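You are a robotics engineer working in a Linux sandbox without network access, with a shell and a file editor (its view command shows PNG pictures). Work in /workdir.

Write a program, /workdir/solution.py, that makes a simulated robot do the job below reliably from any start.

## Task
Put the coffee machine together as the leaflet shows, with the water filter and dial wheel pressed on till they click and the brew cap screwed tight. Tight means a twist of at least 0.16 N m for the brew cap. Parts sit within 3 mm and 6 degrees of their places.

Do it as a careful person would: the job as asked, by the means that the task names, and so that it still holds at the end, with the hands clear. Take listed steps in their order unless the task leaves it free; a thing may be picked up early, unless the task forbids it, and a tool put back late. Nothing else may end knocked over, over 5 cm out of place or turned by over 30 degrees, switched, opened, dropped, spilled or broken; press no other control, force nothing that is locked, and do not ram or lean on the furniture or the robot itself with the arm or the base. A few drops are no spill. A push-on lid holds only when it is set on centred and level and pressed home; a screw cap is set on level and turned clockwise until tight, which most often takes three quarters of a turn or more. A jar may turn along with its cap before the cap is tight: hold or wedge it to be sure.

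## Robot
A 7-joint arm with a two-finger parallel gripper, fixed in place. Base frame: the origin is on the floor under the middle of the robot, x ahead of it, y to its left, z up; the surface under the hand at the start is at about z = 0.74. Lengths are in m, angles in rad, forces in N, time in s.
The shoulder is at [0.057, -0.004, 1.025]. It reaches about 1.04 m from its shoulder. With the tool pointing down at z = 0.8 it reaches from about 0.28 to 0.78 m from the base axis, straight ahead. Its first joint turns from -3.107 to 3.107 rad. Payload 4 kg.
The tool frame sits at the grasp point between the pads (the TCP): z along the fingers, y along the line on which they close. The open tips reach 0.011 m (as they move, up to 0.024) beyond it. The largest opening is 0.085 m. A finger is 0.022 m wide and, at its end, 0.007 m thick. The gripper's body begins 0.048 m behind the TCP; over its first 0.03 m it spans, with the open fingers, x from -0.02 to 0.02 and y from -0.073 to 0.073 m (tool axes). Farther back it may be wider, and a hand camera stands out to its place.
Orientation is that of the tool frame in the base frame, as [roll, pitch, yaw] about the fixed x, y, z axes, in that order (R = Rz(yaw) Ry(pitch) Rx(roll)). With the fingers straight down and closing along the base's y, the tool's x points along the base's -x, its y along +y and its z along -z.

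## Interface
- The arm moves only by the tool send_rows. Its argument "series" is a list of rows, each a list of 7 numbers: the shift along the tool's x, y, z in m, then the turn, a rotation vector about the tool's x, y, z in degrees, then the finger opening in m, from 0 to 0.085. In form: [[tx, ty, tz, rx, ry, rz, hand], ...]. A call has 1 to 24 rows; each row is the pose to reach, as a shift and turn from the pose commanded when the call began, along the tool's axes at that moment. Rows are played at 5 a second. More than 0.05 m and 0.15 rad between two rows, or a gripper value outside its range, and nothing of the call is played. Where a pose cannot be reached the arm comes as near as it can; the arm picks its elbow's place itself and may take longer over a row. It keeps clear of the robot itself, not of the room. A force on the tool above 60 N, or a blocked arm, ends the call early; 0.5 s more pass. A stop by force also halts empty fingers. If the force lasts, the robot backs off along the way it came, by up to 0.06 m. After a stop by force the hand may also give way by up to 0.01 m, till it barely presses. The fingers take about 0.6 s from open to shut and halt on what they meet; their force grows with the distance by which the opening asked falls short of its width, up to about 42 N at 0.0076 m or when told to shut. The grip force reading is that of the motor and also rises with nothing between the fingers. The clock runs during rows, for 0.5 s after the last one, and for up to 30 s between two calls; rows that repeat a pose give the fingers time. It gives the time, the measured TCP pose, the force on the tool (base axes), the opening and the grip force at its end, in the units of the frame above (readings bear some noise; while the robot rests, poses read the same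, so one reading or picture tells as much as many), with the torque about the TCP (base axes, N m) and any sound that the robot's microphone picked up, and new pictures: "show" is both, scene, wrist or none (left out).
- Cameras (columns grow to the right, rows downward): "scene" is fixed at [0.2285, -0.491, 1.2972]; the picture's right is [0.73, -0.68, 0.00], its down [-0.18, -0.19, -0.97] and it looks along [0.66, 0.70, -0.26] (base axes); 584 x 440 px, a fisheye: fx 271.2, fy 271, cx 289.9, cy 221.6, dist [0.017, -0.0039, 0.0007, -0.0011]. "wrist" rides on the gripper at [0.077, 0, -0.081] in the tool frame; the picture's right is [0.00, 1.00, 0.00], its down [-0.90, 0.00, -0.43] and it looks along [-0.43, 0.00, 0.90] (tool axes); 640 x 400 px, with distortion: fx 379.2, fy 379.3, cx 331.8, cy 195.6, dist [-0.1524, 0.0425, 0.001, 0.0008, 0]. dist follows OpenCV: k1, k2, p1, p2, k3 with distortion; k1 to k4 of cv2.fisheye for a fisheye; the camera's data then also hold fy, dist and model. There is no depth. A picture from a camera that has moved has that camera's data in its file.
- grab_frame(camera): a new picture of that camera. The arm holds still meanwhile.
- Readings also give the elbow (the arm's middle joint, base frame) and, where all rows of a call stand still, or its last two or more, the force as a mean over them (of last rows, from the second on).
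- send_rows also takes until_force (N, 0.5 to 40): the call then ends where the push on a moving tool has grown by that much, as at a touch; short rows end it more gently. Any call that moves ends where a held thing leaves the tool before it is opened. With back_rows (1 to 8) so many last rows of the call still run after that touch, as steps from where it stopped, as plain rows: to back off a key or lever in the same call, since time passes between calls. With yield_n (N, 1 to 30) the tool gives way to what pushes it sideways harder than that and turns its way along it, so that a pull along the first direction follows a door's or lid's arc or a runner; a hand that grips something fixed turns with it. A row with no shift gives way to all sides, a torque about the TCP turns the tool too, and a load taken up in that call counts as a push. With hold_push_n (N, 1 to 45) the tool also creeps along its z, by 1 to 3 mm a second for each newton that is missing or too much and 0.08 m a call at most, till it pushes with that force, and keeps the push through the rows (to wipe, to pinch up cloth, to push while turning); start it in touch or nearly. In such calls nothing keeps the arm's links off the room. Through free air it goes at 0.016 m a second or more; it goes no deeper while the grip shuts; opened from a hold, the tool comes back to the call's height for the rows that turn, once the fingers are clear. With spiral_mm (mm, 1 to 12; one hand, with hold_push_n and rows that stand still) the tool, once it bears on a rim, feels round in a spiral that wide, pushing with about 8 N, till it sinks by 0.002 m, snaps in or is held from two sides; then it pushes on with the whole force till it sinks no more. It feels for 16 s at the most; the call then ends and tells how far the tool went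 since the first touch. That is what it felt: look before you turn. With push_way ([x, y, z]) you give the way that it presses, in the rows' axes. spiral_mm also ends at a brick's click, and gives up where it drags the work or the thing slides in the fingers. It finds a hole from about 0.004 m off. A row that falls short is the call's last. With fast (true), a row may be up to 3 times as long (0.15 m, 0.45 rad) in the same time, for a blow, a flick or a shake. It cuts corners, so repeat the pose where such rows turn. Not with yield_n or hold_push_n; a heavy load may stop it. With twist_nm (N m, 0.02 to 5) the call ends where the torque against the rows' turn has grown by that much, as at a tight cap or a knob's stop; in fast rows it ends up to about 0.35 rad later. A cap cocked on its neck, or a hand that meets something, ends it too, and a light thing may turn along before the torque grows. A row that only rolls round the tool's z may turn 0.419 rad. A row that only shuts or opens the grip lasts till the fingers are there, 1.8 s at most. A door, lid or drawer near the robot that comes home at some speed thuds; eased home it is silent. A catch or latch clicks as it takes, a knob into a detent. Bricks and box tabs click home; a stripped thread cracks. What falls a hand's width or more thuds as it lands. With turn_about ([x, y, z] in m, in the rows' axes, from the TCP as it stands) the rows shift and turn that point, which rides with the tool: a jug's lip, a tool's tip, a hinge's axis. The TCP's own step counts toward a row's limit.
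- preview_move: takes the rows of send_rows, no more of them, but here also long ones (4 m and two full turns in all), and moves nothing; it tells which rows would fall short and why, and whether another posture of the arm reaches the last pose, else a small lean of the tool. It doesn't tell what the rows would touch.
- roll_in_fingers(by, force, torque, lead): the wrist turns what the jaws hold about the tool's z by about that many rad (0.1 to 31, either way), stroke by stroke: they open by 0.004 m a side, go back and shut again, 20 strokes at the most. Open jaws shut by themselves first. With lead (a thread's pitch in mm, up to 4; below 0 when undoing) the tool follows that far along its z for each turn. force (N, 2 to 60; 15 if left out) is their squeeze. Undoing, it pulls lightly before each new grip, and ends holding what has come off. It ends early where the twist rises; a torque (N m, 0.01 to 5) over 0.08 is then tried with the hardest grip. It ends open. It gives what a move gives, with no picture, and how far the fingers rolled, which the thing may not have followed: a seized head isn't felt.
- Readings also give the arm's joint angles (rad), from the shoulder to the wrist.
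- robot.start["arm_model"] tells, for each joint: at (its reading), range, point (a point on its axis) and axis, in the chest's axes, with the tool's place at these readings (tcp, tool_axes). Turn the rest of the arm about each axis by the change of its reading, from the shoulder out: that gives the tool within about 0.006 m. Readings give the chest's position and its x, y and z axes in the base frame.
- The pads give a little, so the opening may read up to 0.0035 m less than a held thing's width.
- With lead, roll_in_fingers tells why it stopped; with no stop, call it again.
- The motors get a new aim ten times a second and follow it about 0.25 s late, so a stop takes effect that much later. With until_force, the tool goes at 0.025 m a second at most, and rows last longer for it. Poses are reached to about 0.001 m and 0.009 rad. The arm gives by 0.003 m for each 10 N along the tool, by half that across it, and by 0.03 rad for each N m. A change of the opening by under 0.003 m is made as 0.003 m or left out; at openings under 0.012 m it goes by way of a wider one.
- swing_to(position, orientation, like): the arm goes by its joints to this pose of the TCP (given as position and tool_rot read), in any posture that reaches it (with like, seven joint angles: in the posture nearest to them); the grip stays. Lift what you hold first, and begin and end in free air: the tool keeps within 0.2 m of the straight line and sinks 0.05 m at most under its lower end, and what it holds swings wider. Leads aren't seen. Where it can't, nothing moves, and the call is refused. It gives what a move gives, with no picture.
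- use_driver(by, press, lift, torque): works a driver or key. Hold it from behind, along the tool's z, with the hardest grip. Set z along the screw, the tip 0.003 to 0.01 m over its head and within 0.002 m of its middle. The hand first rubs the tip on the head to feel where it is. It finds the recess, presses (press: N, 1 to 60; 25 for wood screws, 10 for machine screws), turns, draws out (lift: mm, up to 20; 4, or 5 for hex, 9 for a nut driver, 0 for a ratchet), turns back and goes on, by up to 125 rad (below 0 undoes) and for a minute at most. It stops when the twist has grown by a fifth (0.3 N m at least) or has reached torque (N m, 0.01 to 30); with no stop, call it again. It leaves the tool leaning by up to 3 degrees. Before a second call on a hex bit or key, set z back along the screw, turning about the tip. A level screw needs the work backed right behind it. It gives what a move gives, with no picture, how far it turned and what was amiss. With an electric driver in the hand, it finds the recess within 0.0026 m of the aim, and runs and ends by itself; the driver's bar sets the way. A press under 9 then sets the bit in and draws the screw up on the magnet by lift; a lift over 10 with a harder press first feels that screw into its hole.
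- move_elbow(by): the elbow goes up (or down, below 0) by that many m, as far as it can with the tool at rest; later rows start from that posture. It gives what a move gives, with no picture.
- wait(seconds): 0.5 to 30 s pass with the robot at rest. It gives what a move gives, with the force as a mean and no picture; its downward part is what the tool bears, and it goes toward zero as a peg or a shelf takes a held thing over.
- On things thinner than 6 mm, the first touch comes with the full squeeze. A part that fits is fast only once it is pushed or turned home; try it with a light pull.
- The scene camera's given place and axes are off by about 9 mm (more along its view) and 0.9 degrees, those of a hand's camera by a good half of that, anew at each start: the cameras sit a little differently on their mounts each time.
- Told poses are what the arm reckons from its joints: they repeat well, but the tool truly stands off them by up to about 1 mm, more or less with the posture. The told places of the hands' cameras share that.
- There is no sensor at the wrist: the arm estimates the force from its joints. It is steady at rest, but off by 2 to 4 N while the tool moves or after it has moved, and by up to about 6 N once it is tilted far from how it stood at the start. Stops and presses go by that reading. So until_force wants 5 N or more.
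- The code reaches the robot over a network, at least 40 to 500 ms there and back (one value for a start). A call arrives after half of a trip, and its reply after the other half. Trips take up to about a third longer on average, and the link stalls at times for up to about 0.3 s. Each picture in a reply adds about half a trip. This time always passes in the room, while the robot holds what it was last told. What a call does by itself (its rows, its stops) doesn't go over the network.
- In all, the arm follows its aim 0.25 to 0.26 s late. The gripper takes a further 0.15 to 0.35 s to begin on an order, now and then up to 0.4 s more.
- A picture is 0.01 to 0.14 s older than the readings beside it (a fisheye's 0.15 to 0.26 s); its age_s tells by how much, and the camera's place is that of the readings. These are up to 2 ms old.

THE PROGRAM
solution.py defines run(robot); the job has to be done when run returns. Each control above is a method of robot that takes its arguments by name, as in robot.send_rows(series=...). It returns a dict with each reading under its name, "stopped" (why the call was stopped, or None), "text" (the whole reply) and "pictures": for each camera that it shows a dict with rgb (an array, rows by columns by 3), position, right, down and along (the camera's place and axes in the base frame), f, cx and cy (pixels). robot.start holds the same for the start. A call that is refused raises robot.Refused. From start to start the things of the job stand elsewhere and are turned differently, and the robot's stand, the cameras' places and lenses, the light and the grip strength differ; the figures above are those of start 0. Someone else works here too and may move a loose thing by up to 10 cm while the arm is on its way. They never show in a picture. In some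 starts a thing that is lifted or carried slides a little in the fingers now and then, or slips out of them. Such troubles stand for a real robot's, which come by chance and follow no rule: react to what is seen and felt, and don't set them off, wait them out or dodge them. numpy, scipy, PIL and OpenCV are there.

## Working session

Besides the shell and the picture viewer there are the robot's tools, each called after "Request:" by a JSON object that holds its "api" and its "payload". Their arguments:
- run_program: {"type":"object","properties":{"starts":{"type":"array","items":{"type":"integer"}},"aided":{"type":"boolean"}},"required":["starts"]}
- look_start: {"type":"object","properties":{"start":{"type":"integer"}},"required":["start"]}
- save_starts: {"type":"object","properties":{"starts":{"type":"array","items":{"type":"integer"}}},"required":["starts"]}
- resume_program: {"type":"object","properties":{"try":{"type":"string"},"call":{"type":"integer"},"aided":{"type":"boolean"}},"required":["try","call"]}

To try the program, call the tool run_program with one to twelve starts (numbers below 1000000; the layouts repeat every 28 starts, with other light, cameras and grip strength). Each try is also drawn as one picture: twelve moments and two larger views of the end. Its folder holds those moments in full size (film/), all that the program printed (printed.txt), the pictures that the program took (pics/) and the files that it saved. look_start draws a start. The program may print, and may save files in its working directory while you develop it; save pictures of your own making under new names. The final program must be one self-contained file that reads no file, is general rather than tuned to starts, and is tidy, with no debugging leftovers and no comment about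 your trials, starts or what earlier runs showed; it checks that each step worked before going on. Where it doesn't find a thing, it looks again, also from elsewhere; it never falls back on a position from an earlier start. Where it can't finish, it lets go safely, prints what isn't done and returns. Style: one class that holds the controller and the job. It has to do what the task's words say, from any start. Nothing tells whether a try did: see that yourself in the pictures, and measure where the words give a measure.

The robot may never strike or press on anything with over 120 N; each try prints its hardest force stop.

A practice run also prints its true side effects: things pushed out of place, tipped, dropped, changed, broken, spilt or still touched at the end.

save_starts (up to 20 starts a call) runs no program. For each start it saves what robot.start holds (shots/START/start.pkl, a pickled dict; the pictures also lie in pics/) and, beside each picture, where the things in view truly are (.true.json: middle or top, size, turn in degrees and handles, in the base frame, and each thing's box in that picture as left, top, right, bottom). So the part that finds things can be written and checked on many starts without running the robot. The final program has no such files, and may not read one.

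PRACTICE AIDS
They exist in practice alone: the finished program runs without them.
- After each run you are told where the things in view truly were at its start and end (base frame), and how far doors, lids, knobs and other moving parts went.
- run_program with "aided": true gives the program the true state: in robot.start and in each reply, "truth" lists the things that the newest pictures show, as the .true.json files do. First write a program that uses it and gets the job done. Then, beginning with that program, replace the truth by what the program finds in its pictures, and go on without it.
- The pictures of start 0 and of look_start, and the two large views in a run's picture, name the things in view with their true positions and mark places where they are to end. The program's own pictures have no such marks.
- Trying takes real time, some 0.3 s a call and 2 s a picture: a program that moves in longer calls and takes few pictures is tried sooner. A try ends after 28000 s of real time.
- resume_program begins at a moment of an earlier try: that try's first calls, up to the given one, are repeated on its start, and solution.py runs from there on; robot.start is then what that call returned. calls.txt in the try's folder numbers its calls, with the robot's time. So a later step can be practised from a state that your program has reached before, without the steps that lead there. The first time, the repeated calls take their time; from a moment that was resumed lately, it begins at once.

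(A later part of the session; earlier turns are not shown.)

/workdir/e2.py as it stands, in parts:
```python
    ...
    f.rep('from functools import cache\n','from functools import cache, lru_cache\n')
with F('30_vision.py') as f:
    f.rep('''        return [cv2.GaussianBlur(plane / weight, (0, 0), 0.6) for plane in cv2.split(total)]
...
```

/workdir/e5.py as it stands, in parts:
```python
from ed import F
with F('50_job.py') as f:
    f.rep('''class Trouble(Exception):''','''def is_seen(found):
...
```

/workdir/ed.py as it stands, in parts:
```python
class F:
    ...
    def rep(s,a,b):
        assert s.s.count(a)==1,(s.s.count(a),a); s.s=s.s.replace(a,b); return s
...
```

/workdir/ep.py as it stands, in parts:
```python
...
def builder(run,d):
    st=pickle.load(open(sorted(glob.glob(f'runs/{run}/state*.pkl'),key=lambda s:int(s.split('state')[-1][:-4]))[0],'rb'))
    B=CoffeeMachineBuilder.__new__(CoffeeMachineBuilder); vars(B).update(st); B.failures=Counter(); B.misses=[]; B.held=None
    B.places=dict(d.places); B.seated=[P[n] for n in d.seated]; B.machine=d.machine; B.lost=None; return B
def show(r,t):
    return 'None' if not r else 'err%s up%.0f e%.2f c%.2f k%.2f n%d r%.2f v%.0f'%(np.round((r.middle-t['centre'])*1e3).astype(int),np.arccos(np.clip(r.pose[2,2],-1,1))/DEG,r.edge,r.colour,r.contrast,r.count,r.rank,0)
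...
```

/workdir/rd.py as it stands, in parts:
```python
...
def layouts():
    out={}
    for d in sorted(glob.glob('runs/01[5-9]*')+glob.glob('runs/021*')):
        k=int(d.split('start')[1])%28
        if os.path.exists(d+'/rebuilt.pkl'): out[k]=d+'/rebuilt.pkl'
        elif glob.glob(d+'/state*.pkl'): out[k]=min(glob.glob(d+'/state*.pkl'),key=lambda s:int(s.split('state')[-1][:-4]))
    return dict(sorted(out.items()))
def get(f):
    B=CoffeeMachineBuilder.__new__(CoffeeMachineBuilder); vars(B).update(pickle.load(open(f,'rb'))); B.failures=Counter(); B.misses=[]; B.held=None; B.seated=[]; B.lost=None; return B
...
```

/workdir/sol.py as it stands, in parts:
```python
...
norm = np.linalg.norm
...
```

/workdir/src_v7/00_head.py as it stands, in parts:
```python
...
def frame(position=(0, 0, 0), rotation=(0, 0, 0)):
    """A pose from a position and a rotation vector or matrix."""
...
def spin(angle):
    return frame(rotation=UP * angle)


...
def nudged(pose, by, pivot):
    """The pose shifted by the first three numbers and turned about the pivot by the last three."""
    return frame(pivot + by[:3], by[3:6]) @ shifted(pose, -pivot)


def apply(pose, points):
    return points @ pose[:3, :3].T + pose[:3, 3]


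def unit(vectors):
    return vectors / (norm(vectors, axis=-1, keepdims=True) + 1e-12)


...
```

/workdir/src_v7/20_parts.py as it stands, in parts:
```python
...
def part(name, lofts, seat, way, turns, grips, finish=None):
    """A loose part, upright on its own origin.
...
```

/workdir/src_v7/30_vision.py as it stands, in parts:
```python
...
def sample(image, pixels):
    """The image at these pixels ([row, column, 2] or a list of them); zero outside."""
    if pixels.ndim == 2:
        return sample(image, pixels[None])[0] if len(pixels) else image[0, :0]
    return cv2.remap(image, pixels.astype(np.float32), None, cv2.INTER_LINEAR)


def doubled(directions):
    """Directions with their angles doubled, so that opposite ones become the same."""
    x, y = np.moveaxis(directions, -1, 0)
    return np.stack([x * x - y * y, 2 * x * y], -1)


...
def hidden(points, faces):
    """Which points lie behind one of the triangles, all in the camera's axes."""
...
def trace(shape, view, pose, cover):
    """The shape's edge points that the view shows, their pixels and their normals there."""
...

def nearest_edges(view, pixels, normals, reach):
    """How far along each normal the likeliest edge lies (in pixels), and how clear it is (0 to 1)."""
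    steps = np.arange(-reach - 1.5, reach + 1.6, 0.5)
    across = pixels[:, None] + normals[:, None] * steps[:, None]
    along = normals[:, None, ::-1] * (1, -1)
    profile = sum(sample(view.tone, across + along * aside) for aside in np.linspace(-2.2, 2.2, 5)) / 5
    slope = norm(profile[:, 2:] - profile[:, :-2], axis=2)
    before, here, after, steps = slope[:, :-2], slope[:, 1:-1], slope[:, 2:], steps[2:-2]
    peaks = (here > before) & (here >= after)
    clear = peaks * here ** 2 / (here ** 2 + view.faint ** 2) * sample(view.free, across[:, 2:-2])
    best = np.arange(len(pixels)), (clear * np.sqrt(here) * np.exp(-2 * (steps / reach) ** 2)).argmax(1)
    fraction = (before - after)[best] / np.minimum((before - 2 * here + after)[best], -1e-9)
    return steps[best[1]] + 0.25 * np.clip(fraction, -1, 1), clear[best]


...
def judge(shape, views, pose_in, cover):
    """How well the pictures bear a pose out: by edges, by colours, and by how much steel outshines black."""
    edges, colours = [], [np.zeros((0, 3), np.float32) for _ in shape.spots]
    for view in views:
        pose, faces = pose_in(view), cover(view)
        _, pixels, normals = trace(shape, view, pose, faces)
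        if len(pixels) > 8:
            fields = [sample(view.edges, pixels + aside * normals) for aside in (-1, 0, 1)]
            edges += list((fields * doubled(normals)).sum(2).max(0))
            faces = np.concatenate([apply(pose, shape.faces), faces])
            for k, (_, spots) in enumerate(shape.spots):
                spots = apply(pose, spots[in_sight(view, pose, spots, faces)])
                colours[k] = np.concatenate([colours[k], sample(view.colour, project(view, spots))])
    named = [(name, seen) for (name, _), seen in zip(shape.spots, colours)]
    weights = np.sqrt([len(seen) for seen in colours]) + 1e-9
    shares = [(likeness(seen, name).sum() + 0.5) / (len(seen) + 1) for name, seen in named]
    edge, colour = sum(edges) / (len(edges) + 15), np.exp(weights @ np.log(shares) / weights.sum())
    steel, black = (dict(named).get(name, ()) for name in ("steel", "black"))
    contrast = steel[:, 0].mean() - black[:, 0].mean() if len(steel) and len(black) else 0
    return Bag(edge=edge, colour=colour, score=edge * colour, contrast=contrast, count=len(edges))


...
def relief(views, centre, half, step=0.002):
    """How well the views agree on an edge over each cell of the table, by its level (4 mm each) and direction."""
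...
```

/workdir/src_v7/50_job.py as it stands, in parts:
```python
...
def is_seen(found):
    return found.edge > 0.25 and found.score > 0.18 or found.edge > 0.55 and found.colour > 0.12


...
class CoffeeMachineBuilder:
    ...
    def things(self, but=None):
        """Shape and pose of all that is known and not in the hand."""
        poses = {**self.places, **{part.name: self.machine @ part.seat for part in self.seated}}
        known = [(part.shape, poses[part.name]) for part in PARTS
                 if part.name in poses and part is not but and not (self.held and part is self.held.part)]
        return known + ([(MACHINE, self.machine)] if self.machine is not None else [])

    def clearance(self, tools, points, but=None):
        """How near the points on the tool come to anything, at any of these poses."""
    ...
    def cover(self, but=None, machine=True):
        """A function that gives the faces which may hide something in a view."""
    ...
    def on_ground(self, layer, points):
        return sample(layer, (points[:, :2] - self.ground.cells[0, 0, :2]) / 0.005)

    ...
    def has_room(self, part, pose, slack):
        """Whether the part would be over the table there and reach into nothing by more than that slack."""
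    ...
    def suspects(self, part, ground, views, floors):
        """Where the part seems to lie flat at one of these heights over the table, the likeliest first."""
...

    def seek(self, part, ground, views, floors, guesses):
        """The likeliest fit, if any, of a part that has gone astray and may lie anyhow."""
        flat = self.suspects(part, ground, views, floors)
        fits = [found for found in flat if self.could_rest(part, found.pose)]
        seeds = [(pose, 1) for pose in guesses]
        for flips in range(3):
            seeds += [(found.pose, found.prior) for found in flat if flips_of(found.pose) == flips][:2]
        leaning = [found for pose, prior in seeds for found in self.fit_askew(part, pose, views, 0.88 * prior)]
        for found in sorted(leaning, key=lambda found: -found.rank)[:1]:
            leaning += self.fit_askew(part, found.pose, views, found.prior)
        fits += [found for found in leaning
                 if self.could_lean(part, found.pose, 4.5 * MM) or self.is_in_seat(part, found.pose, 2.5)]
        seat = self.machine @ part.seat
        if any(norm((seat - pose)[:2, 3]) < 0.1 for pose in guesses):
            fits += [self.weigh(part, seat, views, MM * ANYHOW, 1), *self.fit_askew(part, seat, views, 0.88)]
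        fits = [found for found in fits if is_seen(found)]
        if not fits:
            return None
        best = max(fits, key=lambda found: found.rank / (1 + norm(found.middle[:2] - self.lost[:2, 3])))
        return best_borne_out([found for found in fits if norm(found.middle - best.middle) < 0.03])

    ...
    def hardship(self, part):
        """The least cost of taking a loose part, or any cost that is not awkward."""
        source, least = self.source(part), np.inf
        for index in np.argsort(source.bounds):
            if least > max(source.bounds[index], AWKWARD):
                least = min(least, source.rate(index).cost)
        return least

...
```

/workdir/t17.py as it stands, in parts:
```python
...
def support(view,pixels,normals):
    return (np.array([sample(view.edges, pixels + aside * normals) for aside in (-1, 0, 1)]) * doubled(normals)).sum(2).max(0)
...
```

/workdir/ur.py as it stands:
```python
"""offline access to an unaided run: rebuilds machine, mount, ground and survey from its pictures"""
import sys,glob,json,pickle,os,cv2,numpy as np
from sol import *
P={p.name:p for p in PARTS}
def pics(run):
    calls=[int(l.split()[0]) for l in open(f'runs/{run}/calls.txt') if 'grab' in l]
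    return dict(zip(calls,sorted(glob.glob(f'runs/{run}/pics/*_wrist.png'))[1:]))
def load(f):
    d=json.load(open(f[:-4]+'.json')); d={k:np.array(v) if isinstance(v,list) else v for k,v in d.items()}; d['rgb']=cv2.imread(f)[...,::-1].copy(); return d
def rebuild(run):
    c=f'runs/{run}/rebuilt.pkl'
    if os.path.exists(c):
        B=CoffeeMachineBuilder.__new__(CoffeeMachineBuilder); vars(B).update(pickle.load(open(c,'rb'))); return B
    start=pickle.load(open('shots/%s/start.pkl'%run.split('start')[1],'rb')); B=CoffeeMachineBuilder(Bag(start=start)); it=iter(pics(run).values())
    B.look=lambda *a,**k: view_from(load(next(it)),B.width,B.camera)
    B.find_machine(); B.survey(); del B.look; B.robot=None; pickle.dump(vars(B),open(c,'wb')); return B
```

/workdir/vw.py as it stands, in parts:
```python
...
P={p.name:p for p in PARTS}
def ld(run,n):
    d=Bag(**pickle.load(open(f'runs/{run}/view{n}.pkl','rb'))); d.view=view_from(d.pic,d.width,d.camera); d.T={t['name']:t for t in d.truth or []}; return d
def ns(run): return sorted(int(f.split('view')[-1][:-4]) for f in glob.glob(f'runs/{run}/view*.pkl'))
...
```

```bash
cd /workdir; cat > e6.py <<'EOF'
from ed import F
with F('30_vision.py') as f:
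    f.rep('''def nearest_edges(''','''def support(view, pixels, normals):
    """How clearly the view shows an edge with that normal at each of the pixels (-1 to 1)."""
    fields = [sample(view.edges, pixels + aside * normals) for aside in (-1, 0, 1)]
    return (fields * doubled(normals)).sum(2).max(0)


def nearest_edges(''')
    f.rep('''            fields = [sample(view.edges, pixels + aside * normals) for aside in (-1, 0, 1)]
            edges += list((fields * doubled(normals)).sum(2).max(0))
''','''            edges += list(support(view, pixels, normals))
''')
with F('50_job.py') as f:
    f.rep('''    def seek(self, part, ground, views, floors, guesses):
        """The likeliest fit, if any, of a part that has gone astray and may lie anyhow."""
        flat = self.suspects(part, ground, views, floors)
''','''    def without_ghosts(self, part, fits, views):
        """The fits but those through which the views still show the edges of known things."""
        core, through = part.middle + 0.85 * (part.shape.faces - part.middle), np.zeros(len(fits))
        for view, (shape, pose) in product(views, self.things(part)):
            points, pixels, normals = trace(shape, view, view.from_base @ pose, self.cover(part)(view))
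            points, shown = apply(view.from_base @ pose, points), support(view, pixels, normals)
            for k, found in enumerate(fits):
                near = norm(np.cross(unit(points), apply(view.from_base, found.middle)), axis=1) < 0.05
                if near.any():
                    through[k] += shown[near] @ hidden(points[near], apply(view.from_base @ found.pose, core))
        return [found for found, amount in zip(fits, through) if amount < 0.15 * found.edge * found.count]

    def seek(self, part, ground, views, floors, guesses):
        """The likeliest fit, if any, of a part that has gone astray and may lie anyhow."""
        flat = self.without_ghosts(part, self.suspects(part, ground, views, floors), views)
''')
    f.rep('''        fits = [found for found in fits if is_seen(found)]
        if not fits:
            return None
        best = max(fits, key=lambda found: found.rank / (1 + norm(found.middle[:2] - self.lost[:2, 3])))
''','''        fits = self.without_ghosts(part, [found for found in fits if is_seen(found)], views)
        if not fits:
            return None
        best = max(fits, key=lambda found: found.rank * found.count / (found.count + 60)
                   / (1 + norm(found.middle[:2] - self.lost[:2, 3])))
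''')
EOF
python3 e6.py; python3 build.py; grep -l SEEK runs/0[12]*/log.txt | xargs grep -c SEEK | tr '\n' ' '; ls runs/018_start25/view* | wc -l; df -h /workdir | tail -1
```

```text
runs/018_start19/log.txt:64 runs/018_start20/log.txt:37 runs/018_start24/log.txt:93 runs/018_start25/log.txt:67 runs/018_start32/log.txt:43 runs/018_start36/log.txt:93 runs/018_start39/log.txt:23 runs/018_start40/log.txt:30 runs/020_start25/log.txt:28 runs/024_start28/log.txt:4 runs/024_start36/log.txt:2 runs/024_start46/log.txt:2 runs/024_start50/log.txt:9 runs/024_start54/log.txt:27 runs/024_start62/log.txt:24 449
/dev/vda        252G   14G   68G  17% /
```

```bash
cd /workdir; cat > t18.py <<'EOF'
from ep import *
import os
E=[]
for lg in sorted(glob.glob('runs/0*/log.txt')):
    run=lg.split('/')[1]; name=None; seen=[]
    for l in open(lg):
        if '== STATE' in l: name=l.split('STATE ')[1].strip()
        m=re.match(r'\s*(\d+)\s+\d+\s+SEEK \[(\S+) (\S+) (\S+)\].*true \[(\S+) (\S+) (\S+)\]',l)
        if m and 'OLD' not in l and name in P:
            a=np.array(m.groups()[1:],float); 
            if all(n!=name or norm(a[3:]-c)>5 for n,c in seen) and os.path.exists(f'runs/{run}/view{m[1]}.pkl'):
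                seen.append((name,a[3:])); E.append((run,int(m[1]),name,norm(a[:3]-a[3:]),a[3:]/1e3))
print(len(E))
for run,n,name,old,c in E[int(sys.argv[1])::2]:
    D=[ld(run,m) for m in [m for m in ns(run) if m<=n][-3:]]; p=P[name]; B=builder(run,D[-1]); B.places.pop(name,None)
    if norm(c[:2]-B.machine[:2,3])>.2 and old<6: continue
    V=[d.view for d in D]; B.lost=frame(c+(.01,.01,.03)); t0=time.process_time()
    w=B.without_ghosts; lost=[]
    def spy(part,fits,views):
        t=time.process_time(); r=w(part,fits,views); lost.append((len(fits),len(r),round(time.process_time()-t,1),max([round(f.rank,2) for f in fits if norm(f.middle-c)<.005 and not any(f is g for g in r)],default=0))); return r
    B.without_ghosts=spy
    r=B.seek(p,relief(V,c,.12 if old<6 else .3),V,FLOORS,[frame(c-p.middle+(.003,.003,0))])
    e=norm(r.middle-c)*1e3 if r else 999
    print('BAD ' if e>6 else 'ok  ',run[1:],n,name,'old%.0f'%old,show(r,dict(centre=c)),lost,flush=True)
EOF
(OMP_NUM_THREADS=1 timeout 570 python3 t18.py 0 > o0.txt 2>&1 &) ; OMP_NUM_THREADS=1 timeout 570 python3 t18.py 1 > o1.txt 2>&1; sleep 3; cat o0.txt o1.txt | cut -c1-170
```

```text
124
BAD  18_start19 65 capsule bin old801 None [(0, 0, 0.1, 0), (0, 0, 0.1, 0)]
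ok   18_start19 323 drip grid old3 err[ 2 -1  1] up3 e0.87 c0.98 k0.00 n2488 r0.75 v0 [(57, 25, 0.3, 0), (29, 27, 0.2, np.float64(0.29))]
BAD  18_start19 996 water filter old374 None [(40, 7, 0.3, 0), (0, 0, 0.2, 0)]
BAD  18_start19 1238 brew chamber old364 None [(32, 9, 0.3, 0), (0, 0, 0.2, 0)]
BAD  18_start19 1454 brew cap old214 err[  61 -205    0] up4 e0.54 c0.88 k0.47 n717 r0.42 v0 [(8, 8, 0.1, 0), (16, 16, 0.1, 0)]
ok   18_start20 70 capsule bin old4 err[2 0 3] up0 e0.62 c0.97 k0.00 n1324 r0.56 v0 [(162, 32, 0.5, np.float64(0.51)), (31, 20, 0.2, np.float64(0.41))]
ok   18_start20 263 drip grid old1 err[-1  0  0] up0 e0.86 c1.00 k0.00 n2518 r0.86 v0 [(48, 15, 0.2, 0), (19, 19, 0.2, 0)]
ok   18_start20 424 water tank old8 err[0 1 1] up0 e0.73 c0.65 k0.00 n1972 r0.47 v0 [(104, 104, 0.4, 0), (36, 36, 0.2, 0)]
ok   18_start20 651 coffee capsule old4 err[0 1 3] up43 e0.72 c0.83 k0.00 n317 r0.53 v0 [(48, 34, 0.4, 0), (16, 14, 0.3, np.float64(0.38))]
BAD  18_start20 872 coffee spout old347 None [(0, 0, 0.2, 0), (0, 0, 0.2, 0)]
ok   18_start24 180 drip grid old1 err[ 0 -1  0] up0 e0.83 c1.00 k0.00 n2491 r0.83 v0 [(49, 25, 0.2, 0), (18, 18, 0.1, 0)]
ok   18_start24 338 water tank old131 err[-1  0  4] up88 e0.38 c0.99 k0.00 n2005 r0.30 v0 [(112, 112, 0.4, 0), (12, 12, 0.2, 0)]
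ok   18_start24 1328 tank lid old2 err[-1  2  3] up21 e0.52 c0.93 k0.00 n950 r0.42 v0 [(57, 39, 0.4, 0), (22, 22, 0.2, 0)]
BAD  18_start24 2288 coffee spout old92 err[-7 -4  9] up81 e0.40 c0.76 k-0.01 n890 r0.23 v0 [(113, 51, 0.7, 0), (10, 10, 0.3, 0)]
ok   18_start25 141 drip cup old5 err[ 0  0 -5] up7 e0.65 c0.97 k0.00 n1252 r0.56 v0 [(107, 54, 0.3, 0), (22, 20, 0.1, 0)]
ok   18_start25 304 dial wheel old1 err[ 1  0 -1] up0 e0.89 c0.83 k0.00 n394 r0.74 v0 [(81, 44, 0.4, 0), (36, 36, 0.2, 0)]
BAD  18_start25 1538 tank lid old2 err[-39   5 -56] up164 e0.26 c0.98 k0.00 n1067 r0.17 v0 [(36, 20, 0.3, 0), (10, 3, 0.2, np.float64(0.48))]
ok   18_start25 1797 brew chamber old2 err[-1 -2  0] up90 e0.56 c0.88 k0.00 n698 r0.46 v0 [(25, 13, 0.3, 0), (3, 3, 0.2, 0)]
BAD  18_start25 2035 brew cap old176 err[  32 -106 -137] up90 e0.39 c0.91 k0.51 n887 r0.33 v0 [(36, 19, 0.4, 0), (21, 10, 0.3, np.float64(0.25))]
ok   18_start32 141 drip cup old0 err[0 0 0] up90 e0.72 c1.00 k0.00 n1033 r0.61 v0 [(110, 59, 0.4, 0), (38, 35, 0.2, 0)]
ok   18_start32 461 drip grid old1 err[ 0 -1  0] up5 e0.89 c1.00 k0.00 n2473 r0.78 v0 [(63, 35, 0.3, 0), (18, 17, 0.2, 0)]
BAD  18_start32 671 water tank old17 err[112 186 -20] up76 e0.62 c0.31 k0.00 n696 r0.16 v0 [(73, 72, 0.2, 0), (1, 1, 0.1, 0)]
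BAD  18_start32 868 tank lid old10 err[ 2  0 -6] up8 e0.68 c0.98 k0.00 n1021 r0.59 v0 [(46, 21, 0.4, 0), (9, 9, 0.2, 0)]
ok   18_start32 1113 coffee capsule old1 err[ 1  0 -1] up180 e0.54 c0.95 k0.00 n423 r0.42 v0 [(60, 30, 0.4, 0), (37, 37, 0.3, 0)]
ok   18_start36 69 capsule bin old5 err[0 4 3] up0 e0.63 c0.98 k0.00 n1323 r0.57 v0 [(177, 57, 0.5, 0), (37, 36, 0.2, 0)]
ok   18_start36 491 dial wheel old124 err[2 4 0] up90 e0.41 c0.94 k0.00 n430 r0.35 v0 [(74, 32, 0.4, 0), (10, 10, 0.1, 0)]
ok   18_start36 1575 water filter old9 err[0 1 5] up1 e0.67 c0.86 k0.00 n751 r0.51 v0 [(20, 2, 0.2, 0), (19, 19, 0.2, 0)]
ok   18_start36 1834 tank lid old9 err[ 0  1 -2] up21 e0.56 c0.86 k0.00 n893 r0.43 v0 [(36, 16, 0.2, 0), (18, 17, 0.2, 0)]
ok   18_start39 64 capsule bin old14 err[ 1 -1 -6] up0 e0.36 c1.00 k0.00 n1324 r0.36 v0 [(50, 9, 0.2, 0), (32, 32, 0.2, 0)]
ok   18_start39 282 drip grid old1 err[ 0 -1  0] up4 e0.89 c0.94 k0.00 n2445 r0.73 v0 [(62, 18, 0.3, 0), (32, 27, 0.2, 0)]
ok   18_start39 450 dial wheel old1 err[ 0 -2  0] up3 e0.70 c0.81 k0.00 n376 r0.50 v0 [(60, 41, 0.3, 0), (36, 36, 0.2, 0)]
ok   18_start39 835 coffee capsule old1 err[ 0 -1  1] up41 e0.65 c0.85 k0.00 n306 r0.48 v0 [(58, 38, 0.4, 0), (16, 16, 0.3, 0)]
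ok   18_start40 144 drip cup old1 err[1 0 0] up0 e0.65 c0.97 k0.00 n1217 r0.57 v0 [(99, 50, 0.4, 0), (26, 26, 0.2, 0)]
ok   18_start40 294 dial wheel old1 err[ 1 -1  0] up0 e0.90 c0.85 k0.00 n393 r0.70 v0 [(72, 38, 0.4, 0), (43, 41, 0.2, 0)]
ok   18_start40 486 water filter old1 err[ 1 -1  0] up0 e0.70 c0.82 k0.00 n752 r0.57 v0 [(38, 11, 0.3, 0), (15, 15, 0.2, 0)]
BAD  18_start40 641 brew chamber old21 err[ -5   6 -20] up3 e0.72 c1.00 k0.00 n726 r0.63 v0 [(40, 19, 0.3, np.float64(0.18)), (22, 22, 0.2, 0)]
ok   18_start40 800 brew cap old24 err[ 0  0 -5] up1 e0.57 c0.78 k0.00 n528 r0.44 v0 [(29, 7, 0.3, 0), (17, 17, 0.2, 0)]
124
ok   18_start19 271 drip cup old3 err[ 2 -2  0] up0 e0.65 c0.98 k0.00 n1072 r0.64 v0 [(120, 33, 0.4, 0), (22, 21, 0.2, np.float64(0.41))]
BAD  18_start19 869 water tank old63 err[-57  41   4] up21 e0.44 c0.98 k0.00 n2010 r0.38 v0 [(115, 115, 0.4, 0), (3, 3, 0.2, 0)]
BAD  18_start19 1081 tank lid old49 err[-14  47   1] up0 e0.77 c0.99 k0.00 n935 r0.76 v0 [(53, 23, 0.3, 0), (21, 21, 0.1, 0)]
BAD  18_start19 1299 coffee capsule old29 err[27 10  1] up90 e0.60 c0.94 k0.00 n339 r0.52 v0 [(26, 10, 0.2, 0), (18, 18, 0.2, 0)]
BAD  18_start19 1527 coffee spout old430 None [(133, 65, 0.8, 0), (0, 0, 0.3, 0)]
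ok   18_start20 171 drip cup old3 err[2 0 3] up0 e0.67 c0.98 k0.00 n1259 r0.60 v0 [(128, 50, 0.4, 0), (34, 31, 0.2, 0)]
ok   18_start20 335 dial wheel old1 err[0 0 2] up8 e0.90 c0.96 k0.00 n378 r0.76 v0 [(88, 54, 0.4, 0), (44, 44, 0.2, 0)]
ok   18_start20 494 water filter old1 err[ 0  0 -1] up0 e0.72 c0.82 k0.00 n755 r0.59 v0 [(44, 10, 0.3, 0), (23, 22, 0.2, 0)]
ok   18_start20 606 brew chamber old1 err[-1  0  0] up1 e0.73 c0.98 k0.00 n693 r0.72 v0 [(50, 23, 0.4, 0), (25, 25, 0.3, 0)]
ok   18_start20 743 brew cap old4 err[ 0  0 -4] up1 e0.66 c0.65 k0.57 n589 r0.43 v0 [(28, 10, 0.4, 0), (16, 16, 0.4, 0)]
BAD  18_start24 73 capsule bin old9 err[0 0 9] up0 e0.64 c0.98 k0.00 n1292 r0.58 v0 [(153, 42, 0.5, 0), (26, 26, 0.1, 0)]
ok   18_start24 276 dial wheel old5 err[ 0 -1  0] up0 e0.87 c0.67 k0.00 n396 r0.54 v0 [(98, 38, 0.6, 0), (30, 30, 0.2, 0)]
ok   18_start24 477 water filter old4 err[-1  0  4] up0 e0.69 c0.84 k0.00 n753 r0.58 v0 [(43, 5, 0.3, 0), (22, 22, 0.2, 0)]
BAD  18_start24 1477 brew chamber old13 err[  2  -5 -12] up0 e0.50 c0.93 k0.00 n841 r0.47 v0 [(31, 27, 0.2, 0), (12, 12, 0.2, 0)]
BAD  18_start24 2035 brew cap old5 None [(22, 1, 0.3, 0), (16, 0, 0.3, np.float64(0.33))]
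BAD  18_start25 70 capsule bin old9 err[2 0 9] up0 e0.68 c0.99 k0.00 n1230 r0.62 v0 [(90, 28, 0.3, 0), (16, 16, 0.1, 0)]
ok   18_start25 357 water tank old294 err[ 0 -2  0] up90 e0.32 c0.99 k0.00 n1886 r0.29 v0 [(87, 87, 0.3, 0), (4, 4, 0.2, 0)]
ok   18_start25 499 water tank old21 err[ 1 -1  0] up90 e0.38 c1.00 k0.00 n1447 r0.34 v0 [(67, 60, 0.2, 0), (19, 19, 0.1, 0)]
ok   18_start25 627 water filter old4 err[0 0 4] up0 e0.73 c0.64 k0.00 n754 r0.47 v0 [(47, 9, 0.3, 0), (15, 14, 0.2, 0)]
ok   18_start25 1594 tank lid old139 err[ 2 -3  0] up180 e0.62 c0.98 k0.00 n1030 r0.50 v0 [(61, 30, 0.4, 0), (9, 9, 0.2, 0)]
BAD  18_start32 70 capsule bin old9 err[1 0 9] up0 e0.71 c0.99 k0.00 n1320 r0.64 v0 [(169, 46, 0.5, 0), (23, 23, 0.2, 0)]
BAD  18_start32 597 water tank old22 err[ 3 14 -7] up90 e0.42 c0.72 k0.00 n1494 r0.26 v0 [(107, 107, 0.4, 0), (6, 6, 0.2, 0)]
ok   18_start32 811 water filter old1 err[ 0 -1  0] up0 e0.72 c0.88 k0.00 n758 r0.58 v0 [(39, 11, 0.4, 0), (20, 20, 0.2, 0)]
ok   18_start32 1068 brew chamber old1 err[ 0 -1  0] up1 e0.75 c0.99 k0.00 n699 r0.74 v0 [(34, 10, 0.3, 0), (25, 25, 0.2, 0)]
BAD  18_start36 145 capsule bin old68 None [(91, 30, 0.3, 0), (0, 0, 0.1, 0)]
ok   18_start36 426 drip grid old0 err[0 0 0] up0 e0.83 c1.00 k0.00 n2515 r0.73 v0 [(52, 27, 0.3, 0), (21, 21, 0.2, 0)]
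BAD  18_start36 671 water tank old195 err[180  40  60] up89 e0.45 c0.42 k0.00 n1886 r0.14 v0 [(100, 100, 0.4, 0), (3, 3, 0.1, 0)]
ok   18_start36 1056 water filter old9 err[0 1 4] up1 e0.68 c0.80 k0.00 n751 r0.54 v0 [(20, 2, 0.3, 0), (23, 23, 0.3, 0)]
BAD  18_start36 1738 tank lid old9 err[ -96 -175  -91] up9 e0.62 c0.92 k0.00 n357 r0.46 v0 [(41, 14, 0.4, 0), (19, 3, 0.3, np.float64(0.49))]
BAD  18_start36 2175 brew cap old1 err[  79   87 -137] up90 e0.39 c0.94 k0.53 n890 r0.31 v0 [(34, 15, 0.4, 0), (22, 21, 0.3, 0)]
ok   18_start39 187 drip cup old5 err[ 3 -1  4] up0 e0.70 c0.99 k0.00 n1257 r0.64 v0 [(107, 31, 0.3, np.float64(0.55)), (23, 18, 0.1, 0)]
```

```bash
cd /workdir; cat > t19.py <<'EOF'
from ep import *
def thr(B,part,fits,views):
    core=part.middle+.85*(part.shape.faces-part.middle); S=np.zeros((len(fits),2))
    for view,(shape,pose) in product(views,B.things(part)):
        points,pixels,normals=trace(shape,view,view.from_base@pose,B.cover(part)(view)); points,shown=apply(view.from_base@pose,points),support(view,pixels,normals)
        for k,f in enumerate(fits):
            if len(points): h=hidden(points,apply(view.from_base@f.pose,core)); S[k]+=h.sum(),shown@h
    return S
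L=[('018_start25',1538,'tank lid'),('018_start24',2035,'brew cap'),('018_start36',1738,'tank lid'),('018_start25',2035,'brew cap'),('018_start36',2175,'brew cap'),('018_start20',70,'capsule bin'),('018_start39',187,'drip cup'),('018_start19',271,'drip cup'),('018_start20',651,'coffee capsule'),('024_start62',236,'dial wheel'),('024_start62',327,'dial wheel'),('024_start62',354,'dial wheel')]
for run,n,name in L[int(sys.argv[1])::2]:
    D=[ld(run,m) for m in [m for m in ns(run) if m<=n][-3:]]; p=P[name]; B=builder(run,D[-1]); B.places.pop(name,None); t=[d.T[name] for d in D if name in d.T][-1]; c=np.array(t['centre'])
    V=[d.view for d in D]; B.lost=frame(c+(.01,.01,.03)); A=[]
    def spy(part,fits,views): A[:]=fits; return fits
    B.without_ghosts=spy
    r=B.seek(p,relief(V,c,.3),V,FLOORS,[frame(c-p.middle+(.003,.003,0))])
    A.sort(key=lambda f:-f.rank); near=[f for f in A if norm(f.middle-c)<.007][:2]; far=[]
    for f in A:
        if norm(f.middle-c)>.02 and all(norm(f.middle-g.middle)>.015 for g in far) and len(far)<3: far.append(f)
    print(run,n,name,t['tilt'])
    for f,(n,s) in zip(near+far,thr(B,p,near+far,V)): print('    ',show(f,t),'n%d m%.2f ratio%.2f'%(n,s/max(n,1),s/f.edge/f.count))
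EOF
(OMP_NUM_THREADS=1 timeout 570 python3 t19.py 0 > o0.txt 2>&1 &) ; OMP_NUM_THREADS=1 timeout 570 python3 t19.py 1 > o1.txt 2>&1; sleep 12; cat o0.txt o1.txt | cut -c1-170
```

```text
018_start25 1538 tank lid 0
     err[-1  0 -2] up7 e0.56 c0.97 k0.00 n989 r0.48 v0 n877 m0.10 ratio0.16
     err[-1 -1 -2] up8 e0.50 c0.99 k0.00 n943 r0.44 v0 n895 m0.10 ratio0.18
     err[-55 185 -95] up8 e0.72 c0.92 k0.00 n250 r0.54 v0 n0 m0.00 ratio0.00
     err[-116   56  -58] up180 e0.40 c0.75 k0.00 n1007 r0.22 v0 n430 m0.79 ratio0.85
     err[-122   76  -58] up0 e0.33 c0.67 k0.00 n936 r0.20 v0 n301 m0.86 ratio0.84
018_start36 1738 tank lid 0
     err[-2  1 -3] up3 e0.58 c0.97 k0.00 n958 r0.49 v0 n993 m0.10 ratio0.17
     err[-1  1 -3] up2 e0.57 c0.97 k0.00 n912 r0.49 v0 n988 m0.10 ratio0.18
     err[ -96 -175  -91] up9 e0.62 c0.92 k0.00 n357 r0.46 v0 n0 m0.00 ratio0.00
     err[ -32 -146  -89] up180 e0.28 c0.95 k0.00 n927 r0.20 v0 n199 m0.36 ratio0.27
018_start36 2175 brew cap 0
     err[0 1 1] up2 e0.61 c0.53 k0.48 n704 r0.28 v0 n1050 m0.05 ratio0.13
     err[0 1 1] up2 e0.61 c0.51 k0.46 n709 r0.27 v0 n1050 m0.05 ratio0.13
     err[ 102   90 -137] up90 e0.39 c0.94 k0.57 n876 r0.34 v0 n0 m0.00 ratio0.00
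     err[  79   87 -137] up90 e0.38 c0.94 k0.54 n887 r0.33 v0 n0 m0.00 ratio0.00
     err[  24 -130  -94] up7 e0.40 c0.61 k-0.01 n735 r0.20 v0 n1656 m0.68 ratio3.78
018_start39 187 drip cup 8
     err[ 3 -1  4] up0 e0.70 c0.99 k0.00 n1257 r0.64 v0 n211 m0.30 ratio0.07
     err[ 0 -1 -1] up7 e0.71 c0.96 k0.00 n1227 r0.60 v0 n197 m0.25 ratio0.06
     err[22 40 17] up90 e0.55 c0.83 k0.00 n751 r0.39 v0 n166 m0.87 ratio0.35
     err[ 145 -120    4] up180 e0.47 c0.93 k0.00 n351 r0.37 v0 n102 m0.82 ratio0.51
018_start20 651 coffee capsule 42
     err[0 1 3] up43 e0.72 c0.83 k0.00 n317 r0.53 v0 n157 m0.14 ratio0.10
     err[0 1 3] up43 e0.72 c0.83 k0.00 n314 r0.52 v0 n157 m0.14 ratio0.10
024_start62 327 dial wheel 90
     err[2 1 1] up23 e0.31 c0.99 k0.00 n405 r0.27 v0 n0 m0.00 ratio0.00
     err[ 0 -1 -3] up9 e0.26 c0.98 k0.00 n404 r0.23 v0 n0 m0.00 ratio0.00
     err[178 -67  47] up90 e0.62 c1.00 k0.00 n451 r0.53 v0 n403 m0.83 ratio1.19
     err[171 -84  47] up90 e0.54 c1.00 k0.00 n365 r0.45 v0 n272 m0.85 ratio1.18
     err[143 -41  16] up90 e0.51 c0.85 k0.00 n477 r0.37 v0 n0 m0.00 ratio0.00
018_start24 2035 brew cap 0
     err[ 0 -1 -5] up0 e0.60 c0.56 k0.50 n703 r0.33 v0 n1004 m0.07 ratio0.17
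     err[ 0 -1  0] up1 e0.59 c0.56 k0.50 n704 r0.29 v0 n1012 m0.07 ratio0.17
     err[  52 -128  -94] up0 e0.39 c0.67 k0.05 n743 r0.24 v0 n1583 m0.69 ratio3.77
018_start25 2035 brew cap 0
     err[ 0 -1 -1] up0 e0.67 c0.43 k0.64 n718 r0.25 v0 n956 m0.14 ratio0.27
     err[ 1 -1 -1] up1 e0.67 c0.42 k0.64 n717 r0.25 v0 n956 m0.14 ratio0.28
     err[  32 -106 -137] up90 e0.39 c0.91 k0.51 n887 r0.33 v0 n0 m0.00 ratio0.00
     err[  13 -107 -141] up92 e0.39 c0.85 k0.39 n831 r0.27 v0 n15 m0.09 ratio0.00
     err[-117   66  -94] up0 e0.36 c0.68 k0.22 n755 r0.22 v0 n1646 m0.75 ratio4.62
018_start20 70 capsule bin 8
     err[0 0 1] up9 e0.65 c0.99 k0.00 n1285 r0.56 v0 n184 m0.42 ratio0.09
     err[0 0 1] up9 e0.64 c0.99 k0.00 n1285 r0.56 v0 n184 m0.42 ratio0.09
     err[214 122 -13] up0 e0.55 c0.83 k0.00 n858 r0.46 v0 n227 m0.79 ratio0.38
     err[10  5 25] up90 e0.45 c0.99 k0.00 n683 r0.38 v0 n71 m0.30 ratio0.07
     err[19 14  3] up180 e0.37 c0.97 k0.00 n711 r0.30 v0 n94 m0.61 ratio0.22
018_start19 271 drip cup 0
     err[ 2 -2  0] up0 e0.65 c0.98 k0.00 n1072 r0.64 v0 n40 m0.64 ratio0.04
     err[ 3  0 -1] up6 e0.67 c0.99 k0.00 n1027 r0.58 v0 n33 m0.65 ratio0.03
     err[ 251 -126   -7] up180 e0.54 c0.82 k0.00 n429 r0.41 v0 n399 m0.60 ratio1.03
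     err[167  37   9] up0 e0.34 c0.98 k0.00 n743 r0.30 v0 n155 m0.68 ratio0.42
     err[137 153   6] up90 e0.48 c0.50 k0.00 n15 r0.22 v0 n0 m0.00 ratio0.00
024_start62 236 dial wheel 90
     err[ 0 -4  0] up90 e0.40 c0.99 k0.00 n451 r0.36 v0 n0 m0.00 ratio0.00
     err[ 3  1 -4] up10 e0.33 c0.99 k0.00 n395 r0.29 v0 n0 m0.00 ratio0.00
     err[171 -61  47] up90 e0.56 c0.95 k0.00 n277 r0.45 v0 n319 m0.72 ratio1.48
     err[177 -46  47] up90 e0.55 c0.93 k0.00 n277 r0.43 v0 n312 m0.76 ratio1.57
     err[164 -80  47] up90 e0.57 c0.86 k0.00 n274 r0.42 v0 n200 m0.57 ratio0.73
024_start62 354 dial wheel 90
     err[2 1 0] up22 e0.30 c0.99 k0.00 n409 r0.26 v0 n0 m0.00 ratio0.00
     err[-1 -1 -6] up12 e0.27 c0.98 k0.00 n404 r0.23 v0 n0 m0.00 ratio0.00
     err[192 -39  16] up93 e0.64 c0.97 k0.00 n39 r0.47 v0 n0 m0.00 ratio0.00
     err[173 -70  47] up90 e0.59 c1.00 k0.00 n448 r0.45 v0 n402 m0.83 ratio1.27
     err[141 -44  16] up90 e0.52 c0.85 k0.00 n482 r0.37 v0 n0 m0.00 ratio0.00
```

```bash
cd /workdir; cat > e6.py <<'EOF'
from ed import F
with F('50_job.py') as f:
    f.rep("support(view, pixels, normals)\n            for k","support(view, pixels, normals) - 0.35\n            for k")
    f.rep("amount < 0.15 * found.edge","amount < 0.1 * found.edge")
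    f.rep('''        best = max(fits, key=lambda found: found.rank * found.count / (found.count + 60)
                   / (1 + norm(found.middle[:2] - self.lost[:2, 3])))
''','''        nearness = [0.65 + 0.35 * np.exp(-norm(found.middle[:2] - self.lost[:2, 3]) / 0.1) for found in fits]
        best = fits[np.argmax([near * found.rank / (1 + 60 / found.count) for near, found in zip(nearness, fits)])]
''')
EOF
python3 e6.py; python3 build.py; sed -i 's/^for run,n,name,old,c in E\[int(sys.argv\[1\])::2\]:/for run,n,name,old,c in E[::-1][int(sys.argv[1])::2]:/' t18.py
(OMP_NUM_THREADS=1 timeout 1500 python3 t18.py 0 > o0.txt 2>&1 &) ; (OMP_NUM_THREADS=1 timeout 1500 python3 t18.py 1 > o1.txt 2>&1 &) ; cat rd.py | head -30; ls plans shots | tr '\n' ' '
```

```text
"""layouts as the survey saw them, and the plans for them"""
from ur import *
import time
def layouts():
    out={}
    for d in sorted(glob.glob('runs/01[5-9]*')+glob.glob('runs/021*')):
        k=int(d.split('start')[1])%28
        if os.path.exists(d+'/rebuilt.pkl'): out[k]=d+'/rebuilt.pkl'
        elif glob.glob(d+'/state*.pkl'): out[k]=min(glob.glob(d+'/state*.pkl'),key=lambda s:int(s.split('state')[-1][:-4]))
    return dict(sorted(out.items()))
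def get(f):
    B=CoffeeMachineBuilder.__new__(CoffeeMachineBuilder); vars(B).update(pickle.load(open(f,'rb'))); B.failures=Counter(); B.misses=[]; B.held=None; B.seated=[]; B.lost=None; return B
if __name__=='__main__':
    a,b=map(int,sys.argv[1].split('/')); R={}
    for k,f in list(layouts().items())[a::b]:
        B=get(f); R[k]=[]
        if len(B.places)<11: print(k,'incomplete'); continue
        for p in PARTS:
            for _ in range(3):
                pl=B.plan(p)
                if not pl: print(k,p.name,'NO PLAN'); break
                R[k].append(Bag(name=p.name,plan=pl,places=dict(B.places),seated=[q.name for q in B.seated]))
                B.places[p.name]=pl.target.pose
                if pl.direct: break
            B.seated.append(p)
        print(k,len(R[k]),' '.join('%.1f'%r.plan.source.cost for r in R[k]),flush=True)
        pickle.dump(R[k],open(f'plans/{k}.pkl','wb'))
plans: 0.pkl 1.pkl 10.pkl 11.pkl 12.pkl 13.pkl 14.pkl 15.pkl 16.pkl 17.pkl 18.pkl 19.pkl 20.pkl 21.pkl 22.pkl 23.pkl 24.pkl 25.pkl 26.pkl 27.pkl 3.pkl 4.pkl 5.pkl 7.pkl 8.pkl 9.pkl  shots: 0 1 10 11 12 13 14 15 16 17 18 19 2 20 21 22 23 24 25 26 27 3 4 41 42 43 44 45 46 47 48 49 5 50 51 52 53 54 55 56 6 7 8 9 
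```

```bash
cd /workdir; cat > mc.py <<'EOF'
"""moved or fallen parts: is there a way to take them?"""
from rd import *
def samples(seed):
    dice=np.random.default_rng(seed); out=[]; tot=0
    for k,f in layouts().items():
        B=get(f)
        if len(B.places)<11: continue
        for p in PARTS:
            home=B.places[p.name]; c=apply(home,p.middle)
            for fell in (0,0,0,1,1,1):
                for _ in range(20):
                    a=dice.uniform(0,6.283); d=dice.uniform(.03,.1); by=np.array([d*np.cos(a),d*np.sin(a),0])
                    if fell:
                        w=np.array([(r.prior-.8) for r in p.rests]); r=p.rests[dice.choice(len(w),p=w/w.sum())]
                        u=dice.choice([0,dice.random(),1]); m=(1-u)*c+u*apply(B.machine@p.seat,p.middle)+by
                        pose=frame((*m[:2],TABLE))@spin(dice.uniform(0,6.283))@r.pose
                    else: pose=nudged(home,np.array([*by,0,0,dice.uniform(-1,1)]),c)
                    sk=apply(pose,p.shape.skin)
                    if B.clearance([np.eye(4)],sk+UP*.012,p)>(.001 if fell else .008) and B.has_room(p,pose,MM) and B.on_ground(B.ground.inside,sk).min()>0: break
                else: continue
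                tot+=1; m=apply(pose,p.middle); r=norm((m-B.arm.shoulder)[:2])
                if norm((m-B.machine[:3,3])[:2])<.21 or r>.68 or r<.34: out.append((k,p.name,fell,pose))
            B.places.pop(p.name); B.seated.append(p)
    return out,tot
def state(k,name,pose):
    B=get(layouts()[k])
    for p in PARTS:
        if p.name==name: break
        B.places.pop(p.name); B.seated.append(p)
    B.places[name]=pose; return B,p
def tell(B,p):
    pose=B.places[p.name]; m=apply(pose,p.middle); ax=B.machine[:3,:3].T@pose[:3,2]
    return '%s inM%s axis%s r%.0f'%(p.name,np.round(apply(inverse(B.machine),m)*1e3).astype(int),np.round(ax,1),norm((m-B.arm.shoulder)[:2])*1e3)
if __name__=='__main__':
    S,tot=samples(int(sys.argv[1])); print(len(S),'of',tot,flush=True); hard=[]
    for k,name,fell,pose in S:
        B,p=state(k,name,pose)
        if B.hardship(p)<np.inf: continue
        hard.append((k,name,fell,pose))
    pickle.dump(hard,open('hard%s.pkl'%sys.argv[1],'wb')); print(len(hard),'hard')
EOF
sleep 420; cat o0.txt o1.txt | grep -c ok; cat o0.txt o1.txt | grep BAD | cut -c1-170
```

```text
43
BAD  18_start36 1738 tank lid old9 err[0 1 9] up1 e0.52 c0.96 k0.00 n957 r0.50 v0 [(41, 25, 0.4, 0), (24, 24, 0.3, 0)]
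BAD  18_start36 671 water tank old195 err[180  40  60] up89 e0.45 c0.42 k0.00 n1886 r0.14 v0 [(100, 100, 0.4, 0), (3, 3, 0.1, 0)]
BAD  18_start36 145 capsule bin old68 None [(91, 38, 0.3, 0), (0, 0, 0.1, 0)]
BAD  18_start32 597 water tank old22 err[ 3 14 -7] up90 e0.42 c0.72 k0.00 n1494 r0.26 v0 [(107, 107, 0.4, 0), (6, 6, 0.2, 0)]
BAD  18_start32 70 capsule bin old9 err[1 0 9] up0 e0.71 c0.99 k0.00 n1320 r0.64 v0 [(169, 53, 0.5, 0), (25, 25, 0.2, 0)]
BAD  18_start40 641 brew chamber old21 err[ -5   6 -20] up3 e0.72 c1.00 k0.00 n726 r0.63 v0 [(40, 20, 0.3, np.float64(0.18)), (22, 22, 0.3, 0)]
BAD  18_start32 868 tank lid old10 err[ 2  0 -6] up8 e0.68 c0.98 k0.00 n1021 r0.59 v0 [(46, 28, 0.4, 0), (9, 9, 0.2, 0)]
BAD  18_start32 671 water tank old17 err[112 186 -20] up76 e0.62 c0.31 k0.00 n696 r0.16 v0 [(73, 72, 0.3, 0), (1, 1, 0.1, 0)]
BAD  18_start25 2035 brew cap old176 err[  32 -106 -137] up90 e0.39 c0.91 k0.51 n887 r0.33 v0 [(36, 22, 0.4, 0), (21, 21, 0.3, 0)]
```

```bash
cd /workdir; while pgrep -f t18.py >/dev/null; do sleep 5; done; cat o0.txt o1.txt | grep -c ok; cat o0.txt o1.txt | grep BAD | cut -c1-100 | awk '{print}' | sort | cut -c5-
```

```text
60
 18_start19 1081 tank lid old49 err[-14  47   1] up0 e0.77 c0.99 k0.00 n935 r0.76 v0 [(53, 25, 0
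 18_start19 1238 brew chamber old364 None [(32, 9, 0.4, 0), (0, 0, 0.2, 0)]
 18_start19 1299 coffee capsule old29 err[27 10  1] up90 e0.60 c0.94 k0.00 n339 r0.52 v0 [(26, 1
 18_start19 1454 brew cap old214 err[  61 -205    0] up4 e0.54 c0.88 k0.47 n717 r0.42 v0 [(8, 8,
 18_start19 1527 coffee spout old430 None [(133, 74, 0.7, 0), (0, 0, 0.2, 0)]
 18_start19 65 capsule bin old801 None [(0, 0, 0.1, 0), (0, 0, 0.1, 0)]
 18_start19 869 water tank old63 err[-57  41   4] up21 e0.44 c0.98 k0.00 n2010 r0.38 v0 [(115, 1
 18_start19 996 water filter old374 None [(40, 9, 0.3, 0), (0, 0, 0.1, 0)]
 18_start20 872 coffee spout old347 None [(0, 0, 0.2, 0), (0, 0, 0.2, 0)]
 18_start24 1477 brew chamber old13 err[  2  -5 -12] up0 e0.50 c0.93 k0.00 n841 r0.47 v0 [(31, 2
 18_start24 2288 coffee spout old92 err[-7 -4  9] up81 e0.40 c0.76 k-0.01 n890 r0.23 v0 [(113, 5
 18_start24 73 capsule bin old9 err[0 0 9] up0 e0.64 c0.98 k0.00 n1292 r0.58 v0 [(153, 62, 0.5, 
 18_start25 2035 brew cap old176 err[  32 -106 -137] up90 e0.39 c0.91 k0.51 n887 r0.33 v0 [(36, 
 18_start25 70 capsule bin old9 err[2 0 9] up0 e0.68 c0.99 k0.00 n1230 r0.62 v0 [(90, 33, 0.3, 0
 18_start32 597 water tank old22 err[ 3 14 -7] up90 e0.42 c0.72 k0.00 n1494 r0.26 v0 [(107, 107,
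 18_start32 671 water tank old17 err[112 186 -20] up76 e0.62 c0.31 k0.00 n696 r0.16 v0 [(73, 72,
 18_start32 70 capsule bin old9 err[1 0 9] up0 e0.71 c0.99 k0.00 n1320 r0.64 v0 [(169, 53, 0.5, 
 18_start32 868 tank lid old10 err[ 2  0 -6] up8 e0.68 c0.98 k0.00 n1021 r0.59 v0 [(46, 28, 0.4,
 18_start36 145 capsule bin old68 None [(91, 38, 0.3, 0), (0, 0, 0.1, 0)]
 18_start36 1738 tank lid old9 err[0 1 9] up1 e0.52 c0.96 k0.00 n957 r0.50 v0 [(41, 25, 0.4, 0),
 18_start36 671 water tank old195 err[180  40  60] up89 e0.45 c0.42 k0.00 n1886 r0.14 v0 [(100, 
 18_start40 641 brew chamber old21 err[ -5   6 -20] up3 e0.72 c1.00 k0.00 n726 r0.63 v0 [(40, 20
```

```bash
cd /workdir; (OMP_NUM_THREADS=1 timeout 570 python3 mc.py 1 > o0.txt 2>&1 &) ; OMP_NUM_THREADS=1 timeout 570 python3 mc.py 2 > o1.txt 2>&1; sleep 5; cat o0.txt o1.txt
```

```text
687 of 1712
35 hard
673 of 1713
33 hard
```

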